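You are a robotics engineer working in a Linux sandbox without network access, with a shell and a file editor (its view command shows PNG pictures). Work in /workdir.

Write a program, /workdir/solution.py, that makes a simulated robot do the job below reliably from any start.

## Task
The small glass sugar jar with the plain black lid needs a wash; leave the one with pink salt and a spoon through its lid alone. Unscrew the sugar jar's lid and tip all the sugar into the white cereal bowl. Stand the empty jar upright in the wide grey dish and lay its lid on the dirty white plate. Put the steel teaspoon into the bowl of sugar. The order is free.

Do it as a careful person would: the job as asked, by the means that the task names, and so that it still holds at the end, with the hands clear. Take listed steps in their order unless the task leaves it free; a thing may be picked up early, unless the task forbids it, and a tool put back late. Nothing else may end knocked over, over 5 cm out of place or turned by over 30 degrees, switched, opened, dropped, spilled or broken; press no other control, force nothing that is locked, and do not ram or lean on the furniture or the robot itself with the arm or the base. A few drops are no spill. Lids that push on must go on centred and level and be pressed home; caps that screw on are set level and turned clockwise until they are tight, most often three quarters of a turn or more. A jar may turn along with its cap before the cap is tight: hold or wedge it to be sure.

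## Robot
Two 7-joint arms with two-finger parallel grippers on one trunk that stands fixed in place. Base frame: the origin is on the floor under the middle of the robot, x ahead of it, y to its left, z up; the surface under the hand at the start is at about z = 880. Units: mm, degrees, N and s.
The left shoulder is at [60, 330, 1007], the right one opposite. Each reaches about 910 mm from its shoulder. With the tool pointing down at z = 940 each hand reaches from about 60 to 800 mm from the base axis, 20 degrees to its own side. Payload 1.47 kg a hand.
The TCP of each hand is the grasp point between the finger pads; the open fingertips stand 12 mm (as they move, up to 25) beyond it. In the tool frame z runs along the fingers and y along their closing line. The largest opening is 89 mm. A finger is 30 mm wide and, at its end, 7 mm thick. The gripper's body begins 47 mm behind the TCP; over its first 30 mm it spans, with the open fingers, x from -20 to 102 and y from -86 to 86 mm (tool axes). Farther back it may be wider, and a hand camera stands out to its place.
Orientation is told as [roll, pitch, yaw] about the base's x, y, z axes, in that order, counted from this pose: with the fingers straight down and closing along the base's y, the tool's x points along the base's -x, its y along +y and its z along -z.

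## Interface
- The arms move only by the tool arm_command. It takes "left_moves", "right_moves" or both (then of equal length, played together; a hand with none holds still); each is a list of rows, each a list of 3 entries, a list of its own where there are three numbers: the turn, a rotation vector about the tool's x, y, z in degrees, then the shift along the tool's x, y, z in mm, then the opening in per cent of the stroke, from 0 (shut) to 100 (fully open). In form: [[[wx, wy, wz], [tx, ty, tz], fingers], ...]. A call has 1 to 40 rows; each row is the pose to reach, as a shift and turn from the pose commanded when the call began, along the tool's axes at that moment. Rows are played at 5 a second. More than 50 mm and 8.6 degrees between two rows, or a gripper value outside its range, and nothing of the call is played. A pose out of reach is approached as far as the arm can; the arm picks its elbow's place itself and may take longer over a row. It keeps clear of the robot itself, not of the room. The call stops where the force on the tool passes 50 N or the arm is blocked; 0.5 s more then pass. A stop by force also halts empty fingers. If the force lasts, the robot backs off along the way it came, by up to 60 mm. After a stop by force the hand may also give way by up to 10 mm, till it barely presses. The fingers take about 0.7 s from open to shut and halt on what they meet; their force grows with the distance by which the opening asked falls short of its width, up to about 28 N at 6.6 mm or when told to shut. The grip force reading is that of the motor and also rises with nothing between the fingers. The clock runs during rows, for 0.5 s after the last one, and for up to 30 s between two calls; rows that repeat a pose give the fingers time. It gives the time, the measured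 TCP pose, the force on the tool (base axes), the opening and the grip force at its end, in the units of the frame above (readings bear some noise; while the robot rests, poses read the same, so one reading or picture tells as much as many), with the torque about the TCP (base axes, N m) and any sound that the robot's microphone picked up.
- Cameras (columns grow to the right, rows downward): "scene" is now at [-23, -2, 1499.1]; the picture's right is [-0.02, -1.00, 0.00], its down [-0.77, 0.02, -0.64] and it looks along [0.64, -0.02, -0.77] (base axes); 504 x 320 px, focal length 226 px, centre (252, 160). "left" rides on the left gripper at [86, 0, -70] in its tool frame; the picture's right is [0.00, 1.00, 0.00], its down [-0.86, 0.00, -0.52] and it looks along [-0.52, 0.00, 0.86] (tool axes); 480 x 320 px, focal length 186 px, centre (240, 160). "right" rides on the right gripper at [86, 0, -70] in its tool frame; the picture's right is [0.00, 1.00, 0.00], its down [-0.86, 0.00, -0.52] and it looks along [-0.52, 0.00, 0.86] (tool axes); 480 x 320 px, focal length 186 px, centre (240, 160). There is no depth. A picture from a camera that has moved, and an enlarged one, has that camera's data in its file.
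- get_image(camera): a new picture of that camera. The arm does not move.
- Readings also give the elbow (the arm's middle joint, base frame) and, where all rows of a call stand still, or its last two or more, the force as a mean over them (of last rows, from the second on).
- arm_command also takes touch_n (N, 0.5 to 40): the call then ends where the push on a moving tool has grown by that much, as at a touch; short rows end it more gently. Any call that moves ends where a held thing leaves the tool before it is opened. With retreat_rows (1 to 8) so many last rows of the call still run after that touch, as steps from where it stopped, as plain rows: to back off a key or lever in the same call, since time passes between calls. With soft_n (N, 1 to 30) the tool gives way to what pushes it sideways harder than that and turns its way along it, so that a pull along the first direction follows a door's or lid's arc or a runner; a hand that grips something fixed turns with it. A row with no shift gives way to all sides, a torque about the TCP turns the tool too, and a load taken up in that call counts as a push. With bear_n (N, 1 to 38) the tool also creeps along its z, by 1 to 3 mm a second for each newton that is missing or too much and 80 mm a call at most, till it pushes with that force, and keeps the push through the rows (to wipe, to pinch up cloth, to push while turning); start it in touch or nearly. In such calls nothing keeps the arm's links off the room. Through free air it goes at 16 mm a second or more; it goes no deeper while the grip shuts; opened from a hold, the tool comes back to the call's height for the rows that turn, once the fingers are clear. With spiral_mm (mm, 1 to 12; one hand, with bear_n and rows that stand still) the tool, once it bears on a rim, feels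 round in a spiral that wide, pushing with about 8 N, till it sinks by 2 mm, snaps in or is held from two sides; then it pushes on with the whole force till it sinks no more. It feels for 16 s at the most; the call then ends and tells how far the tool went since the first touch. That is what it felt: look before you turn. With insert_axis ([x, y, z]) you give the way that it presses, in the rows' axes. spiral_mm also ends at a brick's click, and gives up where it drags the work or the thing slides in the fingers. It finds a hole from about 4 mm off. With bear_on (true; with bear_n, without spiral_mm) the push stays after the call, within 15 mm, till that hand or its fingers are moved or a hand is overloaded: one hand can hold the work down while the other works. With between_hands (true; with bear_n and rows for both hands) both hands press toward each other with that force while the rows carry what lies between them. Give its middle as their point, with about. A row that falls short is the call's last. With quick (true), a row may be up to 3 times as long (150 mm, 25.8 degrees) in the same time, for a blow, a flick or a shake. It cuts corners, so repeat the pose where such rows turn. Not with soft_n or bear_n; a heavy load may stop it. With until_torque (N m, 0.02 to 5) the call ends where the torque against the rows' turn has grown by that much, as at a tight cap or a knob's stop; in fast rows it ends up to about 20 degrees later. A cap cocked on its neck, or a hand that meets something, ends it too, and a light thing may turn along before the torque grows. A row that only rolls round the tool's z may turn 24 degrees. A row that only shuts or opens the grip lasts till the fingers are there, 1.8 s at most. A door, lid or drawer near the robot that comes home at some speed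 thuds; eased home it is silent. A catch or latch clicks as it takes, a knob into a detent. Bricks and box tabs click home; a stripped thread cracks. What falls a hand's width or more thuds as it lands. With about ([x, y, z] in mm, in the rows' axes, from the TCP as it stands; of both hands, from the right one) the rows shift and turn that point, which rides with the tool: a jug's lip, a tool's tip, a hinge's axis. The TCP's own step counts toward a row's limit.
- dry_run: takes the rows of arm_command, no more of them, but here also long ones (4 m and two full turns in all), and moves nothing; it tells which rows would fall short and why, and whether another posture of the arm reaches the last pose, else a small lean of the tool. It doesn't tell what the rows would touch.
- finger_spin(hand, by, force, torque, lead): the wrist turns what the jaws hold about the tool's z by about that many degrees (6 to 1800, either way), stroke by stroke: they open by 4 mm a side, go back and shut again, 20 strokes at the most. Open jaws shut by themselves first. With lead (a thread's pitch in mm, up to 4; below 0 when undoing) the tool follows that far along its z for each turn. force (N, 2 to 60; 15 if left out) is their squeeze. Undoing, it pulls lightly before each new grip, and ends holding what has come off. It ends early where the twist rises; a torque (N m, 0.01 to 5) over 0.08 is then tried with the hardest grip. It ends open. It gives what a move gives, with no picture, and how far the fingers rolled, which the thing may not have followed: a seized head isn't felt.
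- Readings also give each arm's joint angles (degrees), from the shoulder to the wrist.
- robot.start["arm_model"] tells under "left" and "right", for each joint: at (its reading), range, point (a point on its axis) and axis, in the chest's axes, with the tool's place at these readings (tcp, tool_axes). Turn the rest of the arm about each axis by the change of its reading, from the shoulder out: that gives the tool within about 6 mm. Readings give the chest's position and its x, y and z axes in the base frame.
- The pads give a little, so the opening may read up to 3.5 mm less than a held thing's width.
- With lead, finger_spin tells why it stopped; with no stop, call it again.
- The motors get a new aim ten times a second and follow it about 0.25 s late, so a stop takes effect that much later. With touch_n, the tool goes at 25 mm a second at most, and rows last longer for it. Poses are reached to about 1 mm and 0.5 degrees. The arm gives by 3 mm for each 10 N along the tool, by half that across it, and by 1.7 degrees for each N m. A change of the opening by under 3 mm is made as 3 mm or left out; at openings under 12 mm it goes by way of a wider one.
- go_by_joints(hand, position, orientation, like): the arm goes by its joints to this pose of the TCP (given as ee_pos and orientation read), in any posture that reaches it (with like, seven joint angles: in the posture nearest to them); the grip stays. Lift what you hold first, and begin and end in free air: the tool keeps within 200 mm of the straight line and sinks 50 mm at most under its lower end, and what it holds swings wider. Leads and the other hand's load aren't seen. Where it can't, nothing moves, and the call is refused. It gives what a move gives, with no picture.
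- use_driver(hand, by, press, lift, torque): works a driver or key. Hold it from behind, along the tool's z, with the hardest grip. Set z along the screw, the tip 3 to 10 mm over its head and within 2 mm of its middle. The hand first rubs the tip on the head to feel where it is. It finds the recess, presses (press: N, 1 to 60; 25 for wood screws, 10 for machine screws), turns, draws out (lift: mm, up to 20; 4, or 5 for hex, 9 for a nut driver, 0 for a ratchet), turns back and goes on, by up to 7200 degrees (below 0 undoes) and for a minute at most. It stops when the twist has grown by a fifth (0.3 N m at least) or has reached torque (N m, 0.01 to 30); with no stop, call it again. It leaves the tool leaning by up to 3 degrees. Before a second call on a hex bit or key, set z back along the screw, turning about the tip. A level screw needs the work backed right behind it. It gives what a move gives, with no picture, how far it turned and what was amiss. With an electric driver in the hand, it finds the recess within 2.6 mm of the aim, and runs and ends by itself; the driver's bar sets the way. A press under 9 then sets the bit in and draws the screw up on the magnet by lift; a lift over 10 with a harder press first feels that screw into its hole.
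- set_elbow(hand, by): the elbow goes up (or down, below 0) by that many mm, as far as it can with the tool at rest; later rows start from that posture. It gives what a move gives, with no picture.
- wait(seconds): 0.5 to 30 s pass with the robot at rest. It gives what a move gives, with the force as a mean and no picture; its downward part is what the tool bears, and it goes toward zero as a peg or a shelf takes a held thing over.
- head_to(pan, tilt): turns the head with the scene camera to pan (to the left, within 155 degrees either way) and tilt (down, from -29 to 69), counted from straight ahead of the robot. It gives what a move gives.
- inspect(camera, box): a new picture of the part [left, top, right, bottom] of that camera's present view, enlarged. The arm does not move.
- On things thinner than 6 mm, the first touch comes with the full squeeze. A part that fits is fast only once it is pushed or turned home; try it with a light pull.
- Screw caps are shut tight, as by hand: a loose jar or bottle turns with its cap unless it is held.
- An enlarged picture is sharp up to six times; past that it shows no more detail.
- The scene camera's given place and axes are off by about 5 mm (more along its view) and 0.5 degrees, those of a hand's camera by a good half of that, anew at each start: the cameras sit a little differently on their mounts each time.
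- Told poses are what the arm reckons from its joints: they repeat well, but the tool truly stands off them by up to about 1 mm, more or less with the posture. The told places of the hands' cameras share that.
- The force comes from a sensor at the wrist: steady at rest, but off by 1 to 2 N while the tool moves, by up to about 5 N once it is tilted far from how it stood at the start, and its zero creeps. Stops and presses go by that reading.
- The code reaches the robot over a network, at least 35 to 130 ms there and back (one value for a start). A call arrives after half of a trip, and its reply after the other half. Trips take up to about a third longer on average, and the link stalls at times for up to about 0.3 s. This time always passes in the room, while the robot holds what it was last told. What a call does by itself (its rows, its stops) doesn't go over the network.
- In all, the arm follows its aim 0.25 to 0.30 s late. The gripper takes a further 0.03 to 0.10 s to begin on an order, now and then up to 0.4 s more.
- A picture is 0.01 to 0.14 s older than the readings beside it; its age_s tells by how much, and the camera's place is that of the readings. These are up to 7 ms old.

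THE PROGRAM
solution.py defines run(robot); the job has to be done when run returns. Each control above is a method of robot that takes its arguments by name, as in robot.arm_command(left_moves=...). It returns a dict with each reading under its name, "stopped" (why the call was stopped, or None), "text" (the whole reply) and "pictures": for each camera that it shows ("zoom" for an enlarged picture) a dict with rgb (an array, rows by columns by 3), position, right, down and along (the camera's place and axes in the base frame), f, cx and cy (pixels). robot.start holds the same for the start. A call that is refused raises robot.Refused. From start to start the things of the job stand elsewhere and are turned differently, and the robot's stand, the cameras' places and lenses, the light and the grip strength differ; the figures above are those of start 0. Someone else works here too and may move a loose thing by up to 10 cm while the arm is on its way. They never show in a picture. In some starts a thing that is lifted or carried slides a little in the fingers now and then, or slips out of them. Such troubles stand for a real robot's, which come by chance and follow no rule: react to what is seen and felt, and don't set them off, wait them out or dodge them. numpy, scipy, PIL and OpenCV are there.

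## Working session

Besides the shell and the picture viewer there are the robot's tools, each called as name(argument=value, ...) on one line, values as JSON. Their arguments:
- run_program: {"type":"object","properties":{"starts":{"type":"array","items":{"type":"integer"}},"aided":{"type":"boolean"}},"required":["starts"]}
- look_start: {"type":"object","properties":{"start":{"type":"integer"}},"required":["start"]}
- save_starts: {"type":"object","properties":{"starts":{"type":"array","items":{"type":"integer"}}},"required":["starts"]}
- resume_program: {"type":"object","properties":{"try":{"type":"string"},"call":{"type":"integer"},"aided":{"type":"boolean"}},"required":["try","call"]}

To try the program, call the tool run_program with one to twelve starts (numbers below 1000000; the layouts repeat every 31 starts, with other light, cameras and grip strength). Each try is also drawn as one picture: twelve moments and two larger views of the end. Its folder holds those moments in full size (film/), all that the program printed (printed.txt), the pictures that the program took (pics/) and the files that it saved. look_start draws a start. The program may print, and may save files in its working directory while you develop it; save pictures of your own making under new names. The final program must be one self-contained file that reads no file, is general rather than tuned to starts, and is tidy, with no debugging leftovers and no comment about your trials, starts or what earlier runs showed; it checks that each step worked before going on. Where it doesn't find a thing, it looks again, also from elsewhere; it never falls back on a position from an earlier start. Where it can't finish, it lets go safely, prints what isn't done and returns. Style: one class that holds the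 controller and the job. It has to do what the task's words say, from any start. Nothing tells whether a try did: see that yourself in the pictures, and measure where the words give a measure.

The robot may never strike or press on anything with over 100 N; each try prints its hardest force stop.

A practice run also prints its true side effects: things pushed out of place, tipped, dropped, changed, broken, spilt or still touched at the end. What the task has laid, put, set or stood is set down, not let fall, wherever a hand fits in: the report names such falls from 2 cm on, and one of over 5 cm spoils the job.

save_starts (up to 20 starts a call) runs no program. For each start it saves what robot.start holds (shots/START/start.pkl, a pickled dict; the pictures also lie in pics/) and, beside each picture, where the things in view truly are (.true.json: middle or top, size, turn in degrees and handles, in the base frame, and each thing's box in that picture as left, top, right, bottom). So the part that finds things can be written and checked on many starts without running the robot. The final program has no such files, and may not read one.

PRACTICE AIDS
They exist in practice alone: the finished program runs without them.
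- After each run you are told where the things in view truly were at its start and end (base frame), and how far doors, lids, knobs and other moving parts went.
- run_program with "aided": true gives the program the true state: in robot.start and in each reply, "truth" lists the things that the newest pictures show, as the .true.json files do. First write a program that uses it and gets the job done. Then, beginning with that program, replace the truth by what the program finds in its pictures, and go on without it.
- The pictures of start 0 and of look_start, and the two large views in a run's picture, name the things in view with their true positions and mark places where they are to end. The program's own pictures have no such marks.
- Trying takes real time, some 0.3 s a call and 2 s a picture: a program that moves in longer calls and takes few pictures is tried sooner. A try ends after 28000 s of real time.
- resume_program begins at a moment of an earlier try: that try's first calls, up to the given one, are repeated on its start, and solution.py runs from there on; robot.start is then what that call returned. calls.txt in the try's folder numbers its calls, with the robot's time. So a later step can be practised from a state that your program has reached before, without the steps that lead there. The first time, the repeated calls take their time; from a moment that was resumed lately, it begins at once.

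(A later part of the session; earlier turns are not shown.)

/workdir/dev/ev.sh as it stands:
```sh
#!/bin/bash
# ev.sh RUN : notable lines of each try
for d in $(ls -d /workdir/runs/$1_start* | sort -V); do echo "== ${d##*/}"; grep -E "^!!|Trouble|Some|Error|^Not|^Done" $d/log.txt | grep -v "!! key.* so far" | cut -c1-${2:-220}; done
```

```bash
cd /workdir && bash dev/ev.sh 026 2>&1 | cut -c1-130 | head -70
```

```text
== 026_start83
!! handle 0.80 controls ['0.22', '0.19'] pic 48
Done 247.7
== 026_start84
Trouble: the spoon was moved.
!! handle 0.75 controls ['0.08', '0.10'] pic 55
Done 283.0
== 026_start85
!! handle 0.81 controls ['0.08', '0.17'] pic 48
Done 248.7
== 026_start86
!! handle 0.85 controls ['0.12', '0.21'] pic 57
Done 289.1
== 026_start87
!! swing failed left [-24.6, 24.7, 56.6, 80.9, -6.4, 98.3, -20.1] [-8.5, 41.6, 99.1, 87.1, -41.5, 98.2, 15.7] 
!! swing failed left [-13.6, 34.9, 80.9, 77.9, -28.1, 95.0, 14.0] [-8.5, 41.6, 99.1, 87.1, -41.5, 98.2, 15.7] 
!! swing failed left [-15.9, 38.7, 81.7, 77.3, -42.0, 95.5, 14.8] [-8.5, 41.6, 99.1, 87.1, -41.5, 98.2, 15.7] 
!! swing failed left [-13.8, 52.6, 102.3, 79.0, -54.4, 101.6, 27.1] [-3.0, 56.2, 109.8, 85.3, -55.8, 109.0, 23.6] 
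!! swing failed left [-13.0, 56.1, 101.5, 80.6, -58.3, 105.6, 29.5] [-3.0, 56.2, 109.8, 85.3, -55.8, 109.0, 23.6] 
!! swing failed left [-8.9, 55.7, 100.4, 85.0, -61.0, 108.3, 26.6] [-3.0, 56.2, 109.8, 85.3, -55.8, 109.0, 23.6] 
!! swing failed left [-7.2, 61.9, 106.9, 80.3, -65.0, 104.6, 27.9] [2.7, 67.5, 119.7, 84.7, -67.1, 119.5, 32.1] 
!! swing failed left [-5.8, 59.6, 104.0, 71.0, -58.4, 109.9, 35.3] [2.7, 67.5, 119.7, 84.7, -67.1, 119.5, 32.1] 
!! swing failed left [-13.7, 70.9, 111.3, 80.3, -59.6, 111.0, 32.2] [2.7, 67.5, 119.7, 84.7, -67.1, 119.5, 32.1] 
!! swing failed left [-6.6, 71.8, 117.8, 76.4, -70.5, 123.9, 34.3] [11.7, 79.9, 133.2, 84.7, -81.1, 133.4, 41.6] 
!! swing failed left [-1.6, 82.6, 123.4, 69.0, -70.5, 128.3, 44.0] [11.7, 79.9, 133.2, 84.7, -81.1, 133.4, 41.6] 
!! swing failed left [1.1, 78.3, 128.2, 77.9, -79.3, 130.7, 40.2] [11.7, 79.9, 133.2, 84.7, -81.1, 133.4, 41.6] 
!! swing failed left [0.1, 79.0, 123.3, 75.3, -80.2, 132.2, 36.6] [11.1, 78.0, 130.8, 83.1, -80.0, 131.3, 33.1] 
!! swing failed left [-5.2, 70.9, 115.4, 80.0, -75.7, 128.3, 34.5] [11.1, 78.0, 130.8, 83.1, -80.0, 131.3, 33.1] 
!! swing failed left [-4.0, 71.9, 113.1, 78.9, -75.5, 122.2, 37.5] [11.1, 78.0, 130.8, 83.1, -80.0, 131.3, 33.1] 
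!! swing failed left [-14.2, 45.3, 94.8, 81.3, -48.7, 90.9, 18.2] [-9.5, 40.1, 98.5, 87.8, -40.0, 97.2, 17.6] 
!! swing failed left [-15.0, 42.9, 90.1, 89.5, -37.8, 86.1, 20.8] [-9.5, 40.1, 98.5, 87.8, -40.0, 97.2, 17.6] 
!! swing failed left [-16.4, 47.5, 93.3, 78.1, -34.0, 93.0, 19.2] [-9.5, 40.1, 98.5, 87.8, -40.0, 97.2, 17.6] 
Trouble: the left hand did not get to the jar.
!! swing failed left [-31.0, 27.9, 69.2, 74.4, -22.3, 111.9, -11.0] [-3.7, 54.0, 108.0, 85.4, -53.7, 107.2, 28.2] 
!! swing failed left [-19.8, 44.1, 92.0, 74.2, -48.4, 100.4, 16.6] [-3.7, 54.0, 108.0, 85.4, -53.7, 107.2, 28.2] 
!! swing failed left [-15.7, 52.2, 98.6, 75.8, -52.8, 98.3, 25.2] [-3.7, 54.0, 108.0, 85.4, -53.7, 107.2, 28.2] 
!! swing failed left [-13.2, 40.6, 83.3, 76.9, -39.0, 93.2, 15.6] [-10.9, 30.7, 91.5, 88.7, -30.7, 91.9, 12.3] 
!! swing failed left [-16.6, 36.6, 82.5, 78.6, -37.0, 86.4, 17.6] [-10.9, 30.7, 91.5, 88.7, -30.7, 91.9, 12.3] 
!! swing failed left [-17.2, 32.5, 76.1, 84.3, -33.3, 94.6, 12.0] [-10.9, 30.7, 91.5, 88.7, -30.7, 91.9, 12.3] 
!! swing failed left [-15.5, 24.7, 69.1, 83.0, -32.0, 94.7, 10.6] [-10.1, 26.1, 86.7, 88.6, -26.0, 89.9, 10.8] 
!! swing failed left [-16.4, 24.5, 72.4, 88.3, -29.6, 86.7, 20.3] [-10.1, 26.1, 86.7, 88.6, -26.0, 89.9, 10.8] 
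!! swing failed left [-23.0, 27.3, 76.8, 79.4, -29.1, 87.8, 17.0] [-10.1, 26.1, 86.7, 88.6, -26.0, 89.9, 10.8] 
!! swing failed left [-23.7, 22.4, 72.3, 92.8, -30.9, 85.0, 10.2] [-7.6, 16.9, 76.9, 89.6, -16.5, 86.6, 0.8] 
!! swing failed left [-24.0, 22.4, 70.6, 87.9, -19.3, 80.6, 12.6] [-7.6, 16.9, 76.9, 89.6, -16.5, 86.6, 0.8] 
!! swing failed left [-20.2, 22.7, 69.5, 88.2, -19.5, 86.4, 0.9] [-7.6, 16.9, 76.9, 89.6, -16.5, 86.6, 0.8] 
!! swing failed left [-16.2, 62.9, 115.6, 74.6, -63.2, 111.9, 51.0] [18.9, 87.0, 143.1, 85.6, -90.9, 143.2, 60.1] 
!! swing failed left [-19.4, 47.4, 101.8, 72.3, -45.1, 86.3, 53.9] [-7.8, 69.1, 127.5, 70.6, -77.4, 106.1, 63.1] 
!! swing failed left [-32.6, 44.9, 108.1, 72.0, -36.9, 94.6, 40.8] [-21.2, 61.6, 126.2, 69.5, -61.5, 108.8, 50.5] 
!! swing failed left [-23.3, 22.0, 70.5, 74.7, -21.9, 80.9, -1.4] [-1.7, 12.9, 67.7, 89.5, -11.9, 85.6, -3.4] 
!! swing failed left [-10.1, 25.9, 60.3, 84.1, -15.9, 80.3, -2.0] [-1.7, 12.9, 67.7, 89.5, -11.9, 85.6, -3.4] 
!! swing failed left [-18.6, 18.9, 59.8, 73.1, -21.5, 88.6, -10.2] [-1.7, 12.9, 67.7, 89.5, -11.9, 85.6, -3.4] 
Trouble: the left hand did not get to the jar.
!! handle 0.73 controls ['0.18', '0.25'] pic 75
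Done 484.3
== 026_start88
!! handle 0.78 controls ['0.11', '0.19'] pic 55
Done 284.6
== 026_start89
!! swing failed right [-43.9, -15.0, -2.3, 92.0, 65.5, 127.3, -94.6] [58.7, 24.1, -5.2, 95.3, 146.1, 23.2, -148.3] 
!! swing failed right [-43.9, -15.0, -2.3, 92.0, 65.5, 127.3, -94.6] [58.7, 24.1, -5.2, 95.3, 146.1, 23.2, -148.3] 
!! swing failed right [-43.9, -15.0, -2.3, 92.0, 65.5, 127.3, -94.6] [58.7, 24.1, -5.2, 95.3, 146.1, 23.2, -148.3] 
!! swing failed right [-43.9, -15.0, -2.3, 92.0, 65.5, 127.3, -94.6] [46.0, 25.3, 8.3, 94.1, 135.9, 23.9, -145.2] 
!! swing failed right [-43.9, -15.0, -2.3, 92.0, 65.5, 127.3, -94.6] [46.0, 25.3, 8.3, 94.1, 135.9, 23.9, -145.2] 
!! swing failed right [-43.9, -15.0, -2.3, 92.0, 65.5, 127.3, -94.6] [46.0, 25.3, 8.3, 94.1, 135.9, 23.9, -145.2] 
!! swing failed right [-43.9, -15.0, -2.3, 92.0, 65.5, 127.3, -94.6] [74.2, 25.4, -24.2, 97.3, 142.0, 28.6, -137.9] 
!! swing failed right [-43.9, -15.0, -2.3, 92.0, 65.5, 127.3, -94.6] [74.2, 25.4, -24.2, 97.3, 142.0, 28.6, -137.9] 
!! swing failed right [-43.9, -15.0, -2.3, 92.0, 65.5, 127.3, -94.6] [74.2, 25.4, -24.2, 97.3, 142.0, 28.6, -137.9] 
!! swing failed right [-43.9, -15.0, -2.3, 92.0, 65.5, 127.3, -94.6] [56.9, 25.3, -6.8, 95.5, 128.8, 31.5, -134.6] 
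!! swing failed right [-43.9, -15.0, -2.3, 92.0, 65.5, 127.3, -94.6] [56.9, 25.3, -6.8, 95.5, 128.8, 31.5, -134.6] 
!! swing failed right [-43.9, -15.0, -2.3, 92.0, 65.5, 127.3, -94.6] [56.9, 25.3, -6.8, 95.5, 128.8, 31.5, -134.6] 
```

```bash
cd /workdir; ls; ls runs | tail -20; wc -l src/*
```

```text
dev
log.txt
pics
runs
shots
solution.py
src
src_016
src_017
src_019
src_025
start0
023_start2
023_start4
023_start5
023_start7
023_start8
023_start9
024_start67
025_start67
026_start100
026_start83
026_start84
026_start85
026_start86
026_start87
026_start88
026_start89
026_start90
026_start91
026_start92
026_start99
  156 src/a_head.py
  178 src/b_model.py
  125 src/c_move.py
  285 src/d_see.py
  465 src/e_job.py
 1209 total
```

```bash
cd /workdir; cat src/a_head.py src/b_model.py
```

```text
"""Empty the sugar jar into the cereal bowl, then put jar, lid and teaspoon in their places.

One hand holds the jar from the side while the other unscrews the lid from above. Every move is
first rehearsed on a model of the arms. Lengths are in mm and angles in degrees.
"""
from collections import Counter
from contextlib import suppress
from functools import partial
from types import SimpleNamespace

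import cv2
import numpy as np
from scipy import ndimage
from scipy.spatial.transform import Rotation

HANDS = ("left", "right")
CAMERAS = ("scene", *HANDS)
OTHER = {"left": "right", "right": "left"}
SIDE = {"left": 1, "right": -1}
UP = np.array([0.0, 0.0, 1.0])
TOOL_DOWN = np.diag([-1.0, 1.0, -1.0])
COUNTER = 880.0
STROKE = 89.0

# Round things: radius of the floor, radius and height of the rim, height of the floor.
SHAPES = {
    "bowl": (40, 75, 68, 9),
    "dish": (50, 115, 45, 6),
    "plate": (60, 100, 20, 6),
    "jar": (0, 34, 111, 111),
    "lid": (0, 34, 20, 20),
}
# How round things look: the radius and height of their outlines, then by how much they are darker and
# cooler than what is around them (too little, enough, not yet too much, too much).
LOOKS = {
    "bowl": ([(74, 68)], (-1.2, -0.8, 0.15, 0.5), (-0.02, 0.05, 0.3, 0.45)),
    "dish": ([(114, 46)], (-0.1, 0.15, 1.1, 1.6), (-0.02, 0.05, 0.3, 0.45)),
    "plate": ([(99, 20)], (-1.0, -0.7, 0.05, 0.3), (-0.02, 0.05, 0.3, 0.45)),
    "jar": ([(31.5, 108)], (0.4, 1.2, 8, 9), None),
    "lid": ([(31.5, 17)], (0.4, 1.2, 8, 9), None),
    "open jar": ([(33, 84), (33, 6)], None, None),
}
HEADINGS = np.arange(0.0, 360, 6)
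CELL = 2.5
FOUND, SURE = 0.42, 0.5
CLOSE, MOVED, LOST = 7.0, 15.0, 80.0
CLUTTER_HEIGHT = 260.0
JAR_WIDTH, JAR_HEIGHT, LID_TOP = 66.0, 105.0, 111.0
LID_GRIP = 19.0
THREAD_PITCH = 3.0
SPOON_OPENING = 30.0

# Side grips on the jar (pitch of the hand, height over the foot). The low one leaves room for the
# other hand on the lid; the high one keeps the hand over the rims of bowl and dish.
LOW_GRIP, HIGH_GRIP = (10.0, 56.0), (18.0, 76.0)
CARRY_GRIPS = (HIGH_GRIP, (40.0, 76.0))
JAR_DEPTH = 4.0
LIFT = 22.0
# A jar that slides down in the fingers ends up hanging by its neck.
SLIDE, NECK_GRIP, NECK_WIDTH = 28.0, 108.0, 57.0

# The robot as balls (x, y, z, radius). Those of a finger count y from its pad.
FINGER_BALLS = np.array([(9, 4, 12, 7), (-9, 4, 12, 7), (0, 9, -12, 15), (0, 22, -42, 16), (0, 30, -62, 15)], float)
HAND_BALLS = np.array([(3, 27, -72, 27), (3, -27, -72, 27), (0, 14, -110, 39), (0, -14, -110, 39), (0, 0, -150, 45),
                       (-44, 0, -97, 18), (-44, 0, -113, 18), (93, 0, -85, 23), (62, 0, -108, 17),
                       (0, 0, -195, 41), (0, 0, -240, 42), (0, 0, -270, 42)], float)
# Those of the forearm have their share of its length from the wrist, and their shift along the wrist's hinge.
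FOREARM_BALLS = np.array([(0, -15, 50), (0, 62, 50), (0.2, 62, 46), (0.4, 25, 58), (0.6, 0, 52), (0.8, 0, 54), (1, 0, 58)])
ARM_RADII = np.r_[FOREARM_BALLS[:, 2], 70, 62, 62, 62]
TRUNK_BALLS = np.array([(-70, 0, z, 85) for z in range(950, 1451, 100)] + [(-40, 0, 1500, 100)], float)
JOINT_LOW = np.array([-155, -45, -155, 38, -155, -77, -155], float)
JOINT_HIGH = np.array([155, 100, 155, 160, 155, 138, 155], float)
GOOD, BEARABLE = 12.0, 45.0
ROUNDS, REPEATS, POURS = 20, 6, 3


def turn(vector):
    """Rotation matrices of rotation vectors."""
    return Rotation.from_rotvec(vector, degrees=True).as_matrix()


def turn_between(start, end):
    """Rotation vectors, in base axes, that take one orientation to the other."""
    step = end @ np.swapaxes(start, -1, -2)
    sine = (step[..., [2, 0, 1], [1, 2, 0]] - step[..., [1, 2, 0], [2, 0, 1]]) / 2
    size = np.linalg.norm(sine, axis=-1, keepdims=True) + 1e-12
    cosine = (np.trace(step, axis1=-2, axis2=-1)[..., None] - 1) / 2
    return sine / size * np.degrees(np.arctan2(size, cosine))


def along(length, direction=UP):
    """Vectors of the given lengths in a direction."""
    return np.asarray(length, float)[..., None] * direction


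def level(heading):
    """Horizontal unit vectors."""
    angle = np.radians(heading)
    return np.stack([np.cos(angle), np.sin(angle), np.zeros_like(angle)], -1)


def bearing(vector):
    """Heading of vectors, seen from above."""
    return np.degrees(np.arctan2(vector[..., 1], vector[..., 0]))


def facing(heading, pitch, roll=0.0):
    """Tool orientation with the fingers along a heading, pitched down, and the camera on top."""
    return (turn(along(heading)) @ turn(along(pitch - 90, np.array([0, 1, 0]))) @ TOOL_DOWN
            @ turn(along(180 + roll)))


def apart(one, other):
    """Horizontal distance."""
    return np.linalg.norm((one - other)[..., :2], axis=-1)


def square(span, cell=CELL):
    """A level grid of offsets that reaches so far to each side."""
    steps = np.arange(-(span // cell), span // cell + 1) * cell
    return np.dstack(np.meshgrid(steps, steps, 0.0, indexing="ij"))


def between(start, end, step, angle):
    """Poses that lead straight from one pose to another in steps no larger than given."""
    shift, spin = end[0] - start[0], turn_between(start[1], end[1])
    count = int(np.ceil(max(np.linalg.norm(shift, axis=-1).max() / step,
                            np.linalg.norm(spin, axis=-1).max() / angle, 1)))
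    return [(start[0] + shift * k / count, turn(spin * k / count) @ start[1]) for k in range(1, count + 1)]


def cheapest(options):
    return min(options, key=lambda option: option.cost)


class Job:
    """Controls both arms and does the job. A step that goes wrong raises RuntimeError."""

    def __init__(self, robot):
        self.robot = robot
        self.state = dict(robot.start)
        self.random = np.random.default_rng(0)
        self.arms = {hand: self.arm_model(hand) for hand in HANDS}
        self.aim = {hand: self.pose(hand) for hand in HANDS}
        self.opening = {hand: STROKE for hand in HANDS}
        self.held = {hand: None for hand in HANDS}
        self.ahead = robot.start["head pan, tilt"][0]
        self.middle = along(COUNTER) + 540 * level(self.ahead)
        self.at, self.doubt = {}, {}
        self.refused, self.fallen = [], set()
        self.spoon_heading = 0.0
        self.clutter = self.gaps = self.spots = self.came_from = None
        self.opened = self.poured = self.dipped = False
        self.pours = 0
        self.first_views = [self.view(picture, camera) for camera, picture in robot.start["pictures"].items()]

    # ------------------------------------------------------------------ model of the arms

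    def arm_model(self, hand):
        model = self.state["arm_model"][hand]
        axes, chest = np.array(self.state["chest axes"]).T, np.array(self.state["chest position"])
        spin = np.array(model["axis"]) @ axes.T
        spin /= np.linalg.norm(spin, axis=1, keepdims=True)
        return SimpleNamespace(zero=np.array(model["at"]), range=np.array(model["range"]), axes=spin,
                               points=np.array(model["point"]) @ axes.T + chest,
                               cross=np.array([np.cross(np.eye(3), axis) for axis in spin]),
                               tcp=axes @ model["tcp"] + chest, tool=axes @ np.array(model["tool_axes"]).T)

    def forward(self, hand, joints):
        """TCP, tool axes, joint points and joint axes for each row of joint angles."""
        arm = self.arms[hand]
        angles = np.radians(np.atleast_2d(joints) - arm.zero)[..., None, None]
        spin, shift = np.tile(np.eye(3), (len(angles), 1, 1)), 0.0
        points, axes = np.empty((2, len(angles), 7, 3))
        for j, cross in enumerate(arm.cross):
            points[:, j], axes[:, j] = spin @ arm.points[j] + shift, spin @ arm.axes[j]
            spin = spin @ (np.eye(3) + np.sin(angles[:, j]) * cross + (1 - np.cos(angles[:, j])) * (cross @ cross))
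            shift = points[:, j] - spin @ arm.points[j]
        return spin @ arm.tcp + shift, spin @ arm.tool, points, axes

    def inverse(self, hand, joints, pose, steps):
        """Go toward a pose with the least joint motion, as the arm does in its rows."""
        limits = self.arms[hand].range
        for _ in range(steps):
            tcp, tool, points, axes = self.forward(hand, joints)
            error = np.c_[pose[0] - tcp, 250 * np.radians(turn_between(tool, pose[1]))]
            jacobian = np.concatenate([np.cross(axes, tcp[:, None] - points), 250 * axes], 2)
            normal = jacobian.transpose(0, 2, 1) @ jacobian + 150 * np.eye(6)
            change = np.degrees(jacobian @ np.linalg.solve(normal, error[..., None]))[..., 0]
            change /= np.maximum(1, np.abs(change).max(1, keepdims=True) / 25)
            joints = np.clip(joints + change, limits[:, 0] + 3, limits[:, 1] - 3)
        return joints

    def balls(self, hand, joints, opening, load=None):
        """Centres and radii of the balls that stand for arm, hand, fingers and load, in that order."""
        tcp, tool, points, axes = self.forward(hand, joints)
        finger = FINGER_BALLS + (0, opening / 2, 0, 0)
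        local = np.vstack([HAND_BALLS, finger, finger * (1, -1, 1, 1)] + ([load.balls] if load else []))
        shoulder, upper, elbow, wrist = (points[:, j] for j in (0, 2, 3, 5))
        forearm = axes[:, 4] * np.sum(axes[:, 4] * (wrist - elbow), 1, keepdims=True)
        arm = [wrist - share * forearm + SIDE[hand] * aside * axes[:, 5] for share, aside, _ in FOREARM_BALLS] + [elbow]
        arm += [shoulder + share * (upper - shoulder) for share in (0.9, 0.6, 0.3)]
        centres = np.concatenate([np.stack(arm, 1), tcp[:, None] + local[:, :3] @ tool.transpose(0, 2, 1)], 1)
        return centres, np.r_[ARM_RADII, local[:, 3]]

    def crowding(self, hand, joints, opening, load=None, touch=(), partner=None, margin=10):
        """Cost of postures: for joints near their limits and for coming near things or the robot.

        touch names what the fingers are meant to come near. partner is the posture that the other
        arm will have, if not its present one.
        """
        centres, radii = self.balls(hand, joints, opening, load)
        index = np.arange(len(radii))
        in_arm, in_fingers = index < len(ARM_RADII), index >= len(ARM_RADII) + len(HAND_BALLS)
        margin = np.maximum(margin, 18 * in_arm)
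        height = centres[..., 2] - COUNTER

        def squeeze(gap, name=None):
            depth = np.maximum(0, 1 - (gap - radii) / margin)
            return 20 * np.sum(depth ** 2 * ~(in_fingers & (name in touch)), 1)

        cost = np.sum((np.maximum(0, np.maximum(JOINT_LOW - joints, joints - JOINT_HIGH)) / 3) ** 2, -1)
        cost = cost + squeeze(height, "counter")
        for name, place in self.at.items():
            if name in SHAPES and not (load and name == load.name):
                floor, rim, top, bottom = SHAPES[name]
                out, over = apart(centres, place), centres[..., 2] - place[2]
                share = np.clip((out - floor) / (rim - floor), 0, 1)
                wall = (over - bottom - (top - bottom) * share) * np.cos(np.arctan2(top - bottom, rim - floor))
                edge = np.hypot(out - rim, np.maximum(0, over - top))
                cost += squeeze(np.where((out < rim) & (over < top + rim - out), np.minimum(wall, edge), edge), name)
        cost += np.minimum(0.3 * squeeze(self.room(centres)), 0.5 * BEARABLE)

        other = OTHER[hand]
        others, sizes = self.balls(other, self.joints(other) if partner is None else partner, STROKE)
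        bases = [(*self.arms[side].points[0] - along(drop), 72) for side in HANDS for drop in (0, 100)]
        body = np.vstack([np.c_[others[0], sizes], TRUNK_BALLS, bases])
        gaps = np.sqrt(np.maximum(0, np.sum(centres ** 2, -1)[..., None] - 2 * centres @ body[:, :3].T
                                  + np.sum(body[:, :3] ** 2, -1))) - body[:, 3]
        gaps[:, len(ARM_RADII) - 3:len(ARM_RADII), -len(bases):] = np.inf
        gaps[:, ~in_arm, :len(ARM_RADII)] -= 15
        gaps[:, ~in_arm, len(ARM_RADII):len(sizes)] += 25
        return cost + squeeze(gaps.min(2) - 25)

    def plan(self, hand, script, ranges, touch=(), opening=STROKE, near=None, load=None, partner=None):
        """Search for the values of a script, and the posture, with which the arm best follows it.

        script(*values) gives key poses and a cost of its own. The arm comes from the posture near.
        With a load, the way there is planned too: low over the counter, so that little can happen
        if the load slips. The plan has a cost, the values, the posture at each key pose, and the
        functions way() and poses(), which give the poses for things as they then stand.
        """
        near = self.joints(hand) if near is None else near
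        origin = [part[0] for part in self.forward(hand, near)[:2]]

        def course(*values):
            if load is None:
                poses, cost = script(*values)
                return [], poses, cost
            poses, cost = script(*values[:-2])
            return self.way(origin, poses[0], *values[-2:]), poses, cost + (values[-2] / 50) ** 2 + (values[-1] / 100) ** 2

        low, high = np.array(ranges + ([(0, 140), (-160, 160)] if load else []), float).T
        count, best = 900, None
        values = self.random.uniform(low, high, (count, len(low)))
        if load:
            joints = near + self.random.normal(size=(count, 7)) * self.random.uniform(0, 50, (count, 1))
        else:
            joints = self.random.uniform((-60, -40, -110, 50, -130, -70, -130), (60, 80, 110, 140, 130, 110, 130), (count, 7))
            joints[:, 0] -= SIDE[hand] * self.toward(hand, script(*values.T)[0][0][0])
            joints[:60] = near
        for spread in (0.5, 0.25, 0.1, 0):
            way, poses, cost = course(*values.T)
            path = way + poses
            joints = self.inverse(hand, joints, path[0], 16 if best is None else 6)
            cost = cost + np.sum(((joints - near) / (40 if load else 100)) ** 2, 1) + np.sum((joints[:, ::2] / 150) ** 2, 1)
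            cost += GOOD * np.exp(-(joints[:, 1] / 4) ** 2)  # With the upper arm upright, the posture is ambiguous.
            keys, worst = [], 0.0
            for index, (last, key) in enumerate(zip(path[:1] + path, path)):
                for pose in between(last, key, 60, 22):
                    before, joints = joints, self.inverse(hand, joints, pose, 2)
                    tcp, tool = self.forward(hand, joints)[:2]
                    miss = np.linalg.norm(np.c_[tcp - pose[0], 4 * turn_between(tool, pose[1])], axis=1)
                    jerk = np.maximum(0, np.abs(joints - before).max(1) - 28)
                    rising, arrived = load and index < 2, index > len(way)
                    crowd = 0 if rising else self.crowding(hand, joints, opening, load, touch * arrived, partner)
                    worst = np.maximum(worst, crowd + np.maximum(0, miss - 2) ** 2 + (jerk / 3) ** 2)
                keys.append(joints)
            cost += worst
            for other_hand, posture in self.refused:
                cost += 2 * BEARABLE * (other_hand == hand) * (np.abs(keys - posture).max(2).min(0) < 12)
            order = np.argsort(cost)[:20]
            if best is None or cost[order[0]] < best.cost:
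                best = SimpleNamespace(hand=hand, cost=cost[order[0]], values=values[order[0]], first=keys[0][order[0]],
                                       keys=[key[order[0]] for key in keys[len(way):]])
            parents = np.repeat(order, 10)
            joints = keys[0][parents] + spread * 60 * self.random.normal(size=(len(parents), 7))
            values = values[parents] + spread * (high - low) / 4 * self.random.normal(size=(len(parents), len(low)))
            values = np.clip(values, low, high)
        best.way, best.poses = (lambda: course(*best.values)[0]), (lambda: course(*best.values)[1])
        return best

    @staticmethod
    def way(start, end, rise, bend):
        """Poses on the way from start to end: it first rises by so many mm, then bends aside by so many.

        The top of the rise comes twice, so that the lagging arm does not cut that corner.
        """
        begin = start[0] + along(rise)
        finish = end[0] + along(np.maximum(0, begin[..., 2] - end[0][..., 2]))
        middle = (begin + finish) / 2 + along(bend * np.minimum(1, apart(begin, finish) / 200), level(bearing(finish - begin) + 90))
        halfway = turn(turn_between(start[1], end[1]) / 2) @ start[1]
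        return [tuple(start), (begin, start[1]), (begin, start[1]), (middle, halfway), (finish, end[1])]

    def route(self, hand, goal):
        """Postures that lead to the goal through free air."""
        start, shares = self.joints(hand), np.linspace(0, 1, 7)[1:, None]

        def cost(vias):
            ends = np.concatenate([np.tile(start, (len(vias), 1, 1)), vias, np.tile(goal, (len(vias), 1, 1))], 1)
            legs = np.diff(ends, axis=1)
            joints = (ends[:, :-1, None] + shares * legs[:, :, None]).reshape(-1, 7)
            each = self.crowding(hand, joints, self.opening[hand], margin=30)
            return each.reshape(len(vias), -1).mean(1) + np.sum(legs ** 2, (1, 2)) / 4000

        vias = start + np.array([[1 / 3], [2 / 3]]) * (goal - start)
        if self.held[hand] or cost(vias[None])[0] < 0.5 + np.sum((goal - start) ** 2) / 12000:
            return [goal]
        for spread in (35, 30, 25, 20, 15, 12, 10, 8, 6, 4):
            trials = vias + spread * (self.random.normal(size=(120, 1, 7)) + 0.6 * self.random.normal(size=(120, 2, 7)))
            trials = np.concatenate([vias[None], np.clip(trials, JOINT_LOW, JOINT_HIGH)])
            vias = trials[np.argmin(cost(trials))]
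        return [*vias, goal]
```

```bash
cd /workdir; cat src/c_move.py
```

```text
    # ------------------------------------------------------------------ moving

    def note(self, reply):
        self.state.update(reply)
        return reply

    def pose(self, hand):
        tool = Rotation.from_euler("xyz", self.state[f"{hand}_orientation"], degrees=True).as_matrix() @ TOOL_DOWN
        return np.array(self.state[f"{hand}_ee_pos"]), tool

    def joints(self, hand):
        return np.array(self.state[f"{hand}_joint angles"])

    def force(self, hand):
        return np.array(self.state[f"{hand}_ft_force"])

    def upper_first(self):
        """The hands in the order in which they can leave without getting in each other's way."""
        return sorted(HANDS, key=lambda hand: -self.pose(hand)[0][2])

    def off_posture(self, hand, goal):
        """How far the arm's parts are from where they would be in a posture."""
        centres = self.balls(hand, np.array([self.joints(hand), goal]), STROKE)[0]
        return np.linalg.norm(centres[0] - centres[1], axis=1).max()

    def travel(self, hand, goal):
        """Go to a posture by the joints, in short steps so that the arm keeps to the planned way. Says if it got there."""
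        for _ in range(3):
            if self.off_posture(hand, goal) < 20 or all(self.swing(hand, via) for via in self.route(hand, goal)):
                return True
        return False

    def swing(self, hand, goal):
        start = self.joints(hand)
        count = int(np.abs(goal - start).max() // (15 if self.held[hand] else 45)) + 1
        for joints in np.linspace(start, goal, count + 1)[1:]:
            tcp, tool = (part[0] for part in self.forward(hand, joints)[:2])
            angles = Rotation.from_matrix(tool @ TOOL_DOWN).as_euler("xyz", degrees=True)
            try:
                reply = self.note(self.robot.go_by_joints(hand=hand, position=tcp.tolist(), orientation=angles.tolist(),
                                                          like=joints.tolist()))
            except self.robot.Refused:
                return False
            self.settle(hand, (tcp, tool), reply)
            if reply["stopped"]:
                raise RuntimeError(f"the {hand} arm was stopped: {reply['stopped']}")
            if self.off_posture(hand, joints) > 50:
                return False
        return True

    def settle(self, hand, target, reply):
        """Keep track of the commanded pose, from which rows count, and of what the hand holds."""
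        tcp, tool = self.pose(hand)
        short = np.linalg.norm(tcp - target[0]) > 8 or np.linalg.norm(turn_between(tool, target[1])) > 4
        self.aim[hand] = (tcp, tool) if reply["stopped"] or short else target
        if self.held[hand] and self.state[f"{hand}_width"] < self.held[hand].width - 5:
            self.lose_hold(hand)
        return short

    def lose_hold(self, hand):
        """The fingers have closed further than they should: take note of what became of their load."""
        held, width = self.held[hand], self.note(self.robot.wait(seconds=1))[f"{hand}_width"]
        if held.name == "jar" and width > NECK_WIDTH - 5:
            self.held[hand] = self.jar_load((held.grip[0], NECK_GRIP), NECK_WIDTH)
            raise RuntimeError(f"the jar slid down in the {hand} hand")
        self.held[hand] = None
        self.fallen.add(held.name)
        self.at[held.name], self.doubt[held.name] = np.r_[self.pose(hand)[0][:2], COUNTER], LOST
        raise RuntimeError(f"the {held.name} slipped out of the {hand} hand")

    def rows(self, hand, poses):
        (origin, axes), last, rows = self.aim[hand], 0.0, []
        for tcp, tool in poses:
            spin = turn_between(axes, tool) @ axes
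            last = spin if np.linalg.norm(spin - last) < 180 else spin * (1 - 360 / np.linalg.norm(spin))
            rows.append([last.tolist(), ((tcp - origin) @ axes).tolist(), 100 * self.opening[hand] / STROKE])
        return {f"{hand}_moves": rows}

    def in_reach(self, hand, poses):
        """Ask the robot whether it could follow these poses."""
        path = [pose for last, key in zip([self.aim[hand]] + poses, poses) for pose in between(last, key, 150, 45)]
        return not any("fall short" in key for key in self.robot.dry_run(**self.rows(hand, path[:40])))

    def move(self, hand, *poses, step=20, angle=7, touch=None):
        """Go straight from pose to pose. With touch (N) the move may end early: says if it did."""
        path = [pose for last, key in zip((self.aim[hand],) + poses, poses) for pose in between(last, key, step, angle)]
        options = {"touch_n": touch} if touch else {}
        for first in range(0, len(path), 40):
            part = path[first:first + 40]
            reply = self.note(self.robot.arm_command(**self.rows(hand, part), **options))
            short = self.settle(hand, part[-1], reply)
            if reply["stopped"] and touch:
                return True
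            if reply["stopped"] or short:
                self.refused.append((hand, self.joints(hand)))
                raise RuntimeError(f"the {hand} hand fell short: {reply['stopped'] or 'out of reach'}")
        return False

    def shift(self, hand, offset, **options):
        return self.move(hand, (self.aim[hand][0] + offset, self.aim[hand][1]), **options)

    def fingers(self, hand, opening):
        """Drive the fingers to an opening and give the width at which they halt."""
        self.opening[hand] = opening
        self.settle(hand, self.aim[hand], self.note(self.robot.arm_command(**self.rows(hand, [self.aim[hand]]))))
        return self.state[f"{hand}_width"]

    def grip(self, hand, name, least, most):
        width = self.fingers(hand, 0.0)
        if not least < width < most:
            raise RuntimeError(f"the {hand} hand missed the {name}")
        return width

    def release(self, hand, opening=STROKE):
        self.held[hand] = None
        self.fingers(hand, opening)

    def park(self, hand):
        """Take a hand high up and out of the way on its own side, with its camera turned to the work."""
        if not self.travel(hand, np.array([-68 - 0.6 * SIDE[hand] * self.ahead, -15, 0, 92, 66, 128, -95])):
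            raise RuntimeError(f"the {hand} arm could not get out of the way")

    def overhead_posture(self, hand, aside):
        """The hand high over the work and looking down, so many degrees toward its own side."""
        return np.array([-SIDE[hand] * self.toward(hand, self.middle) - aside, -35, 0, 108, 0, 57, 0])
```

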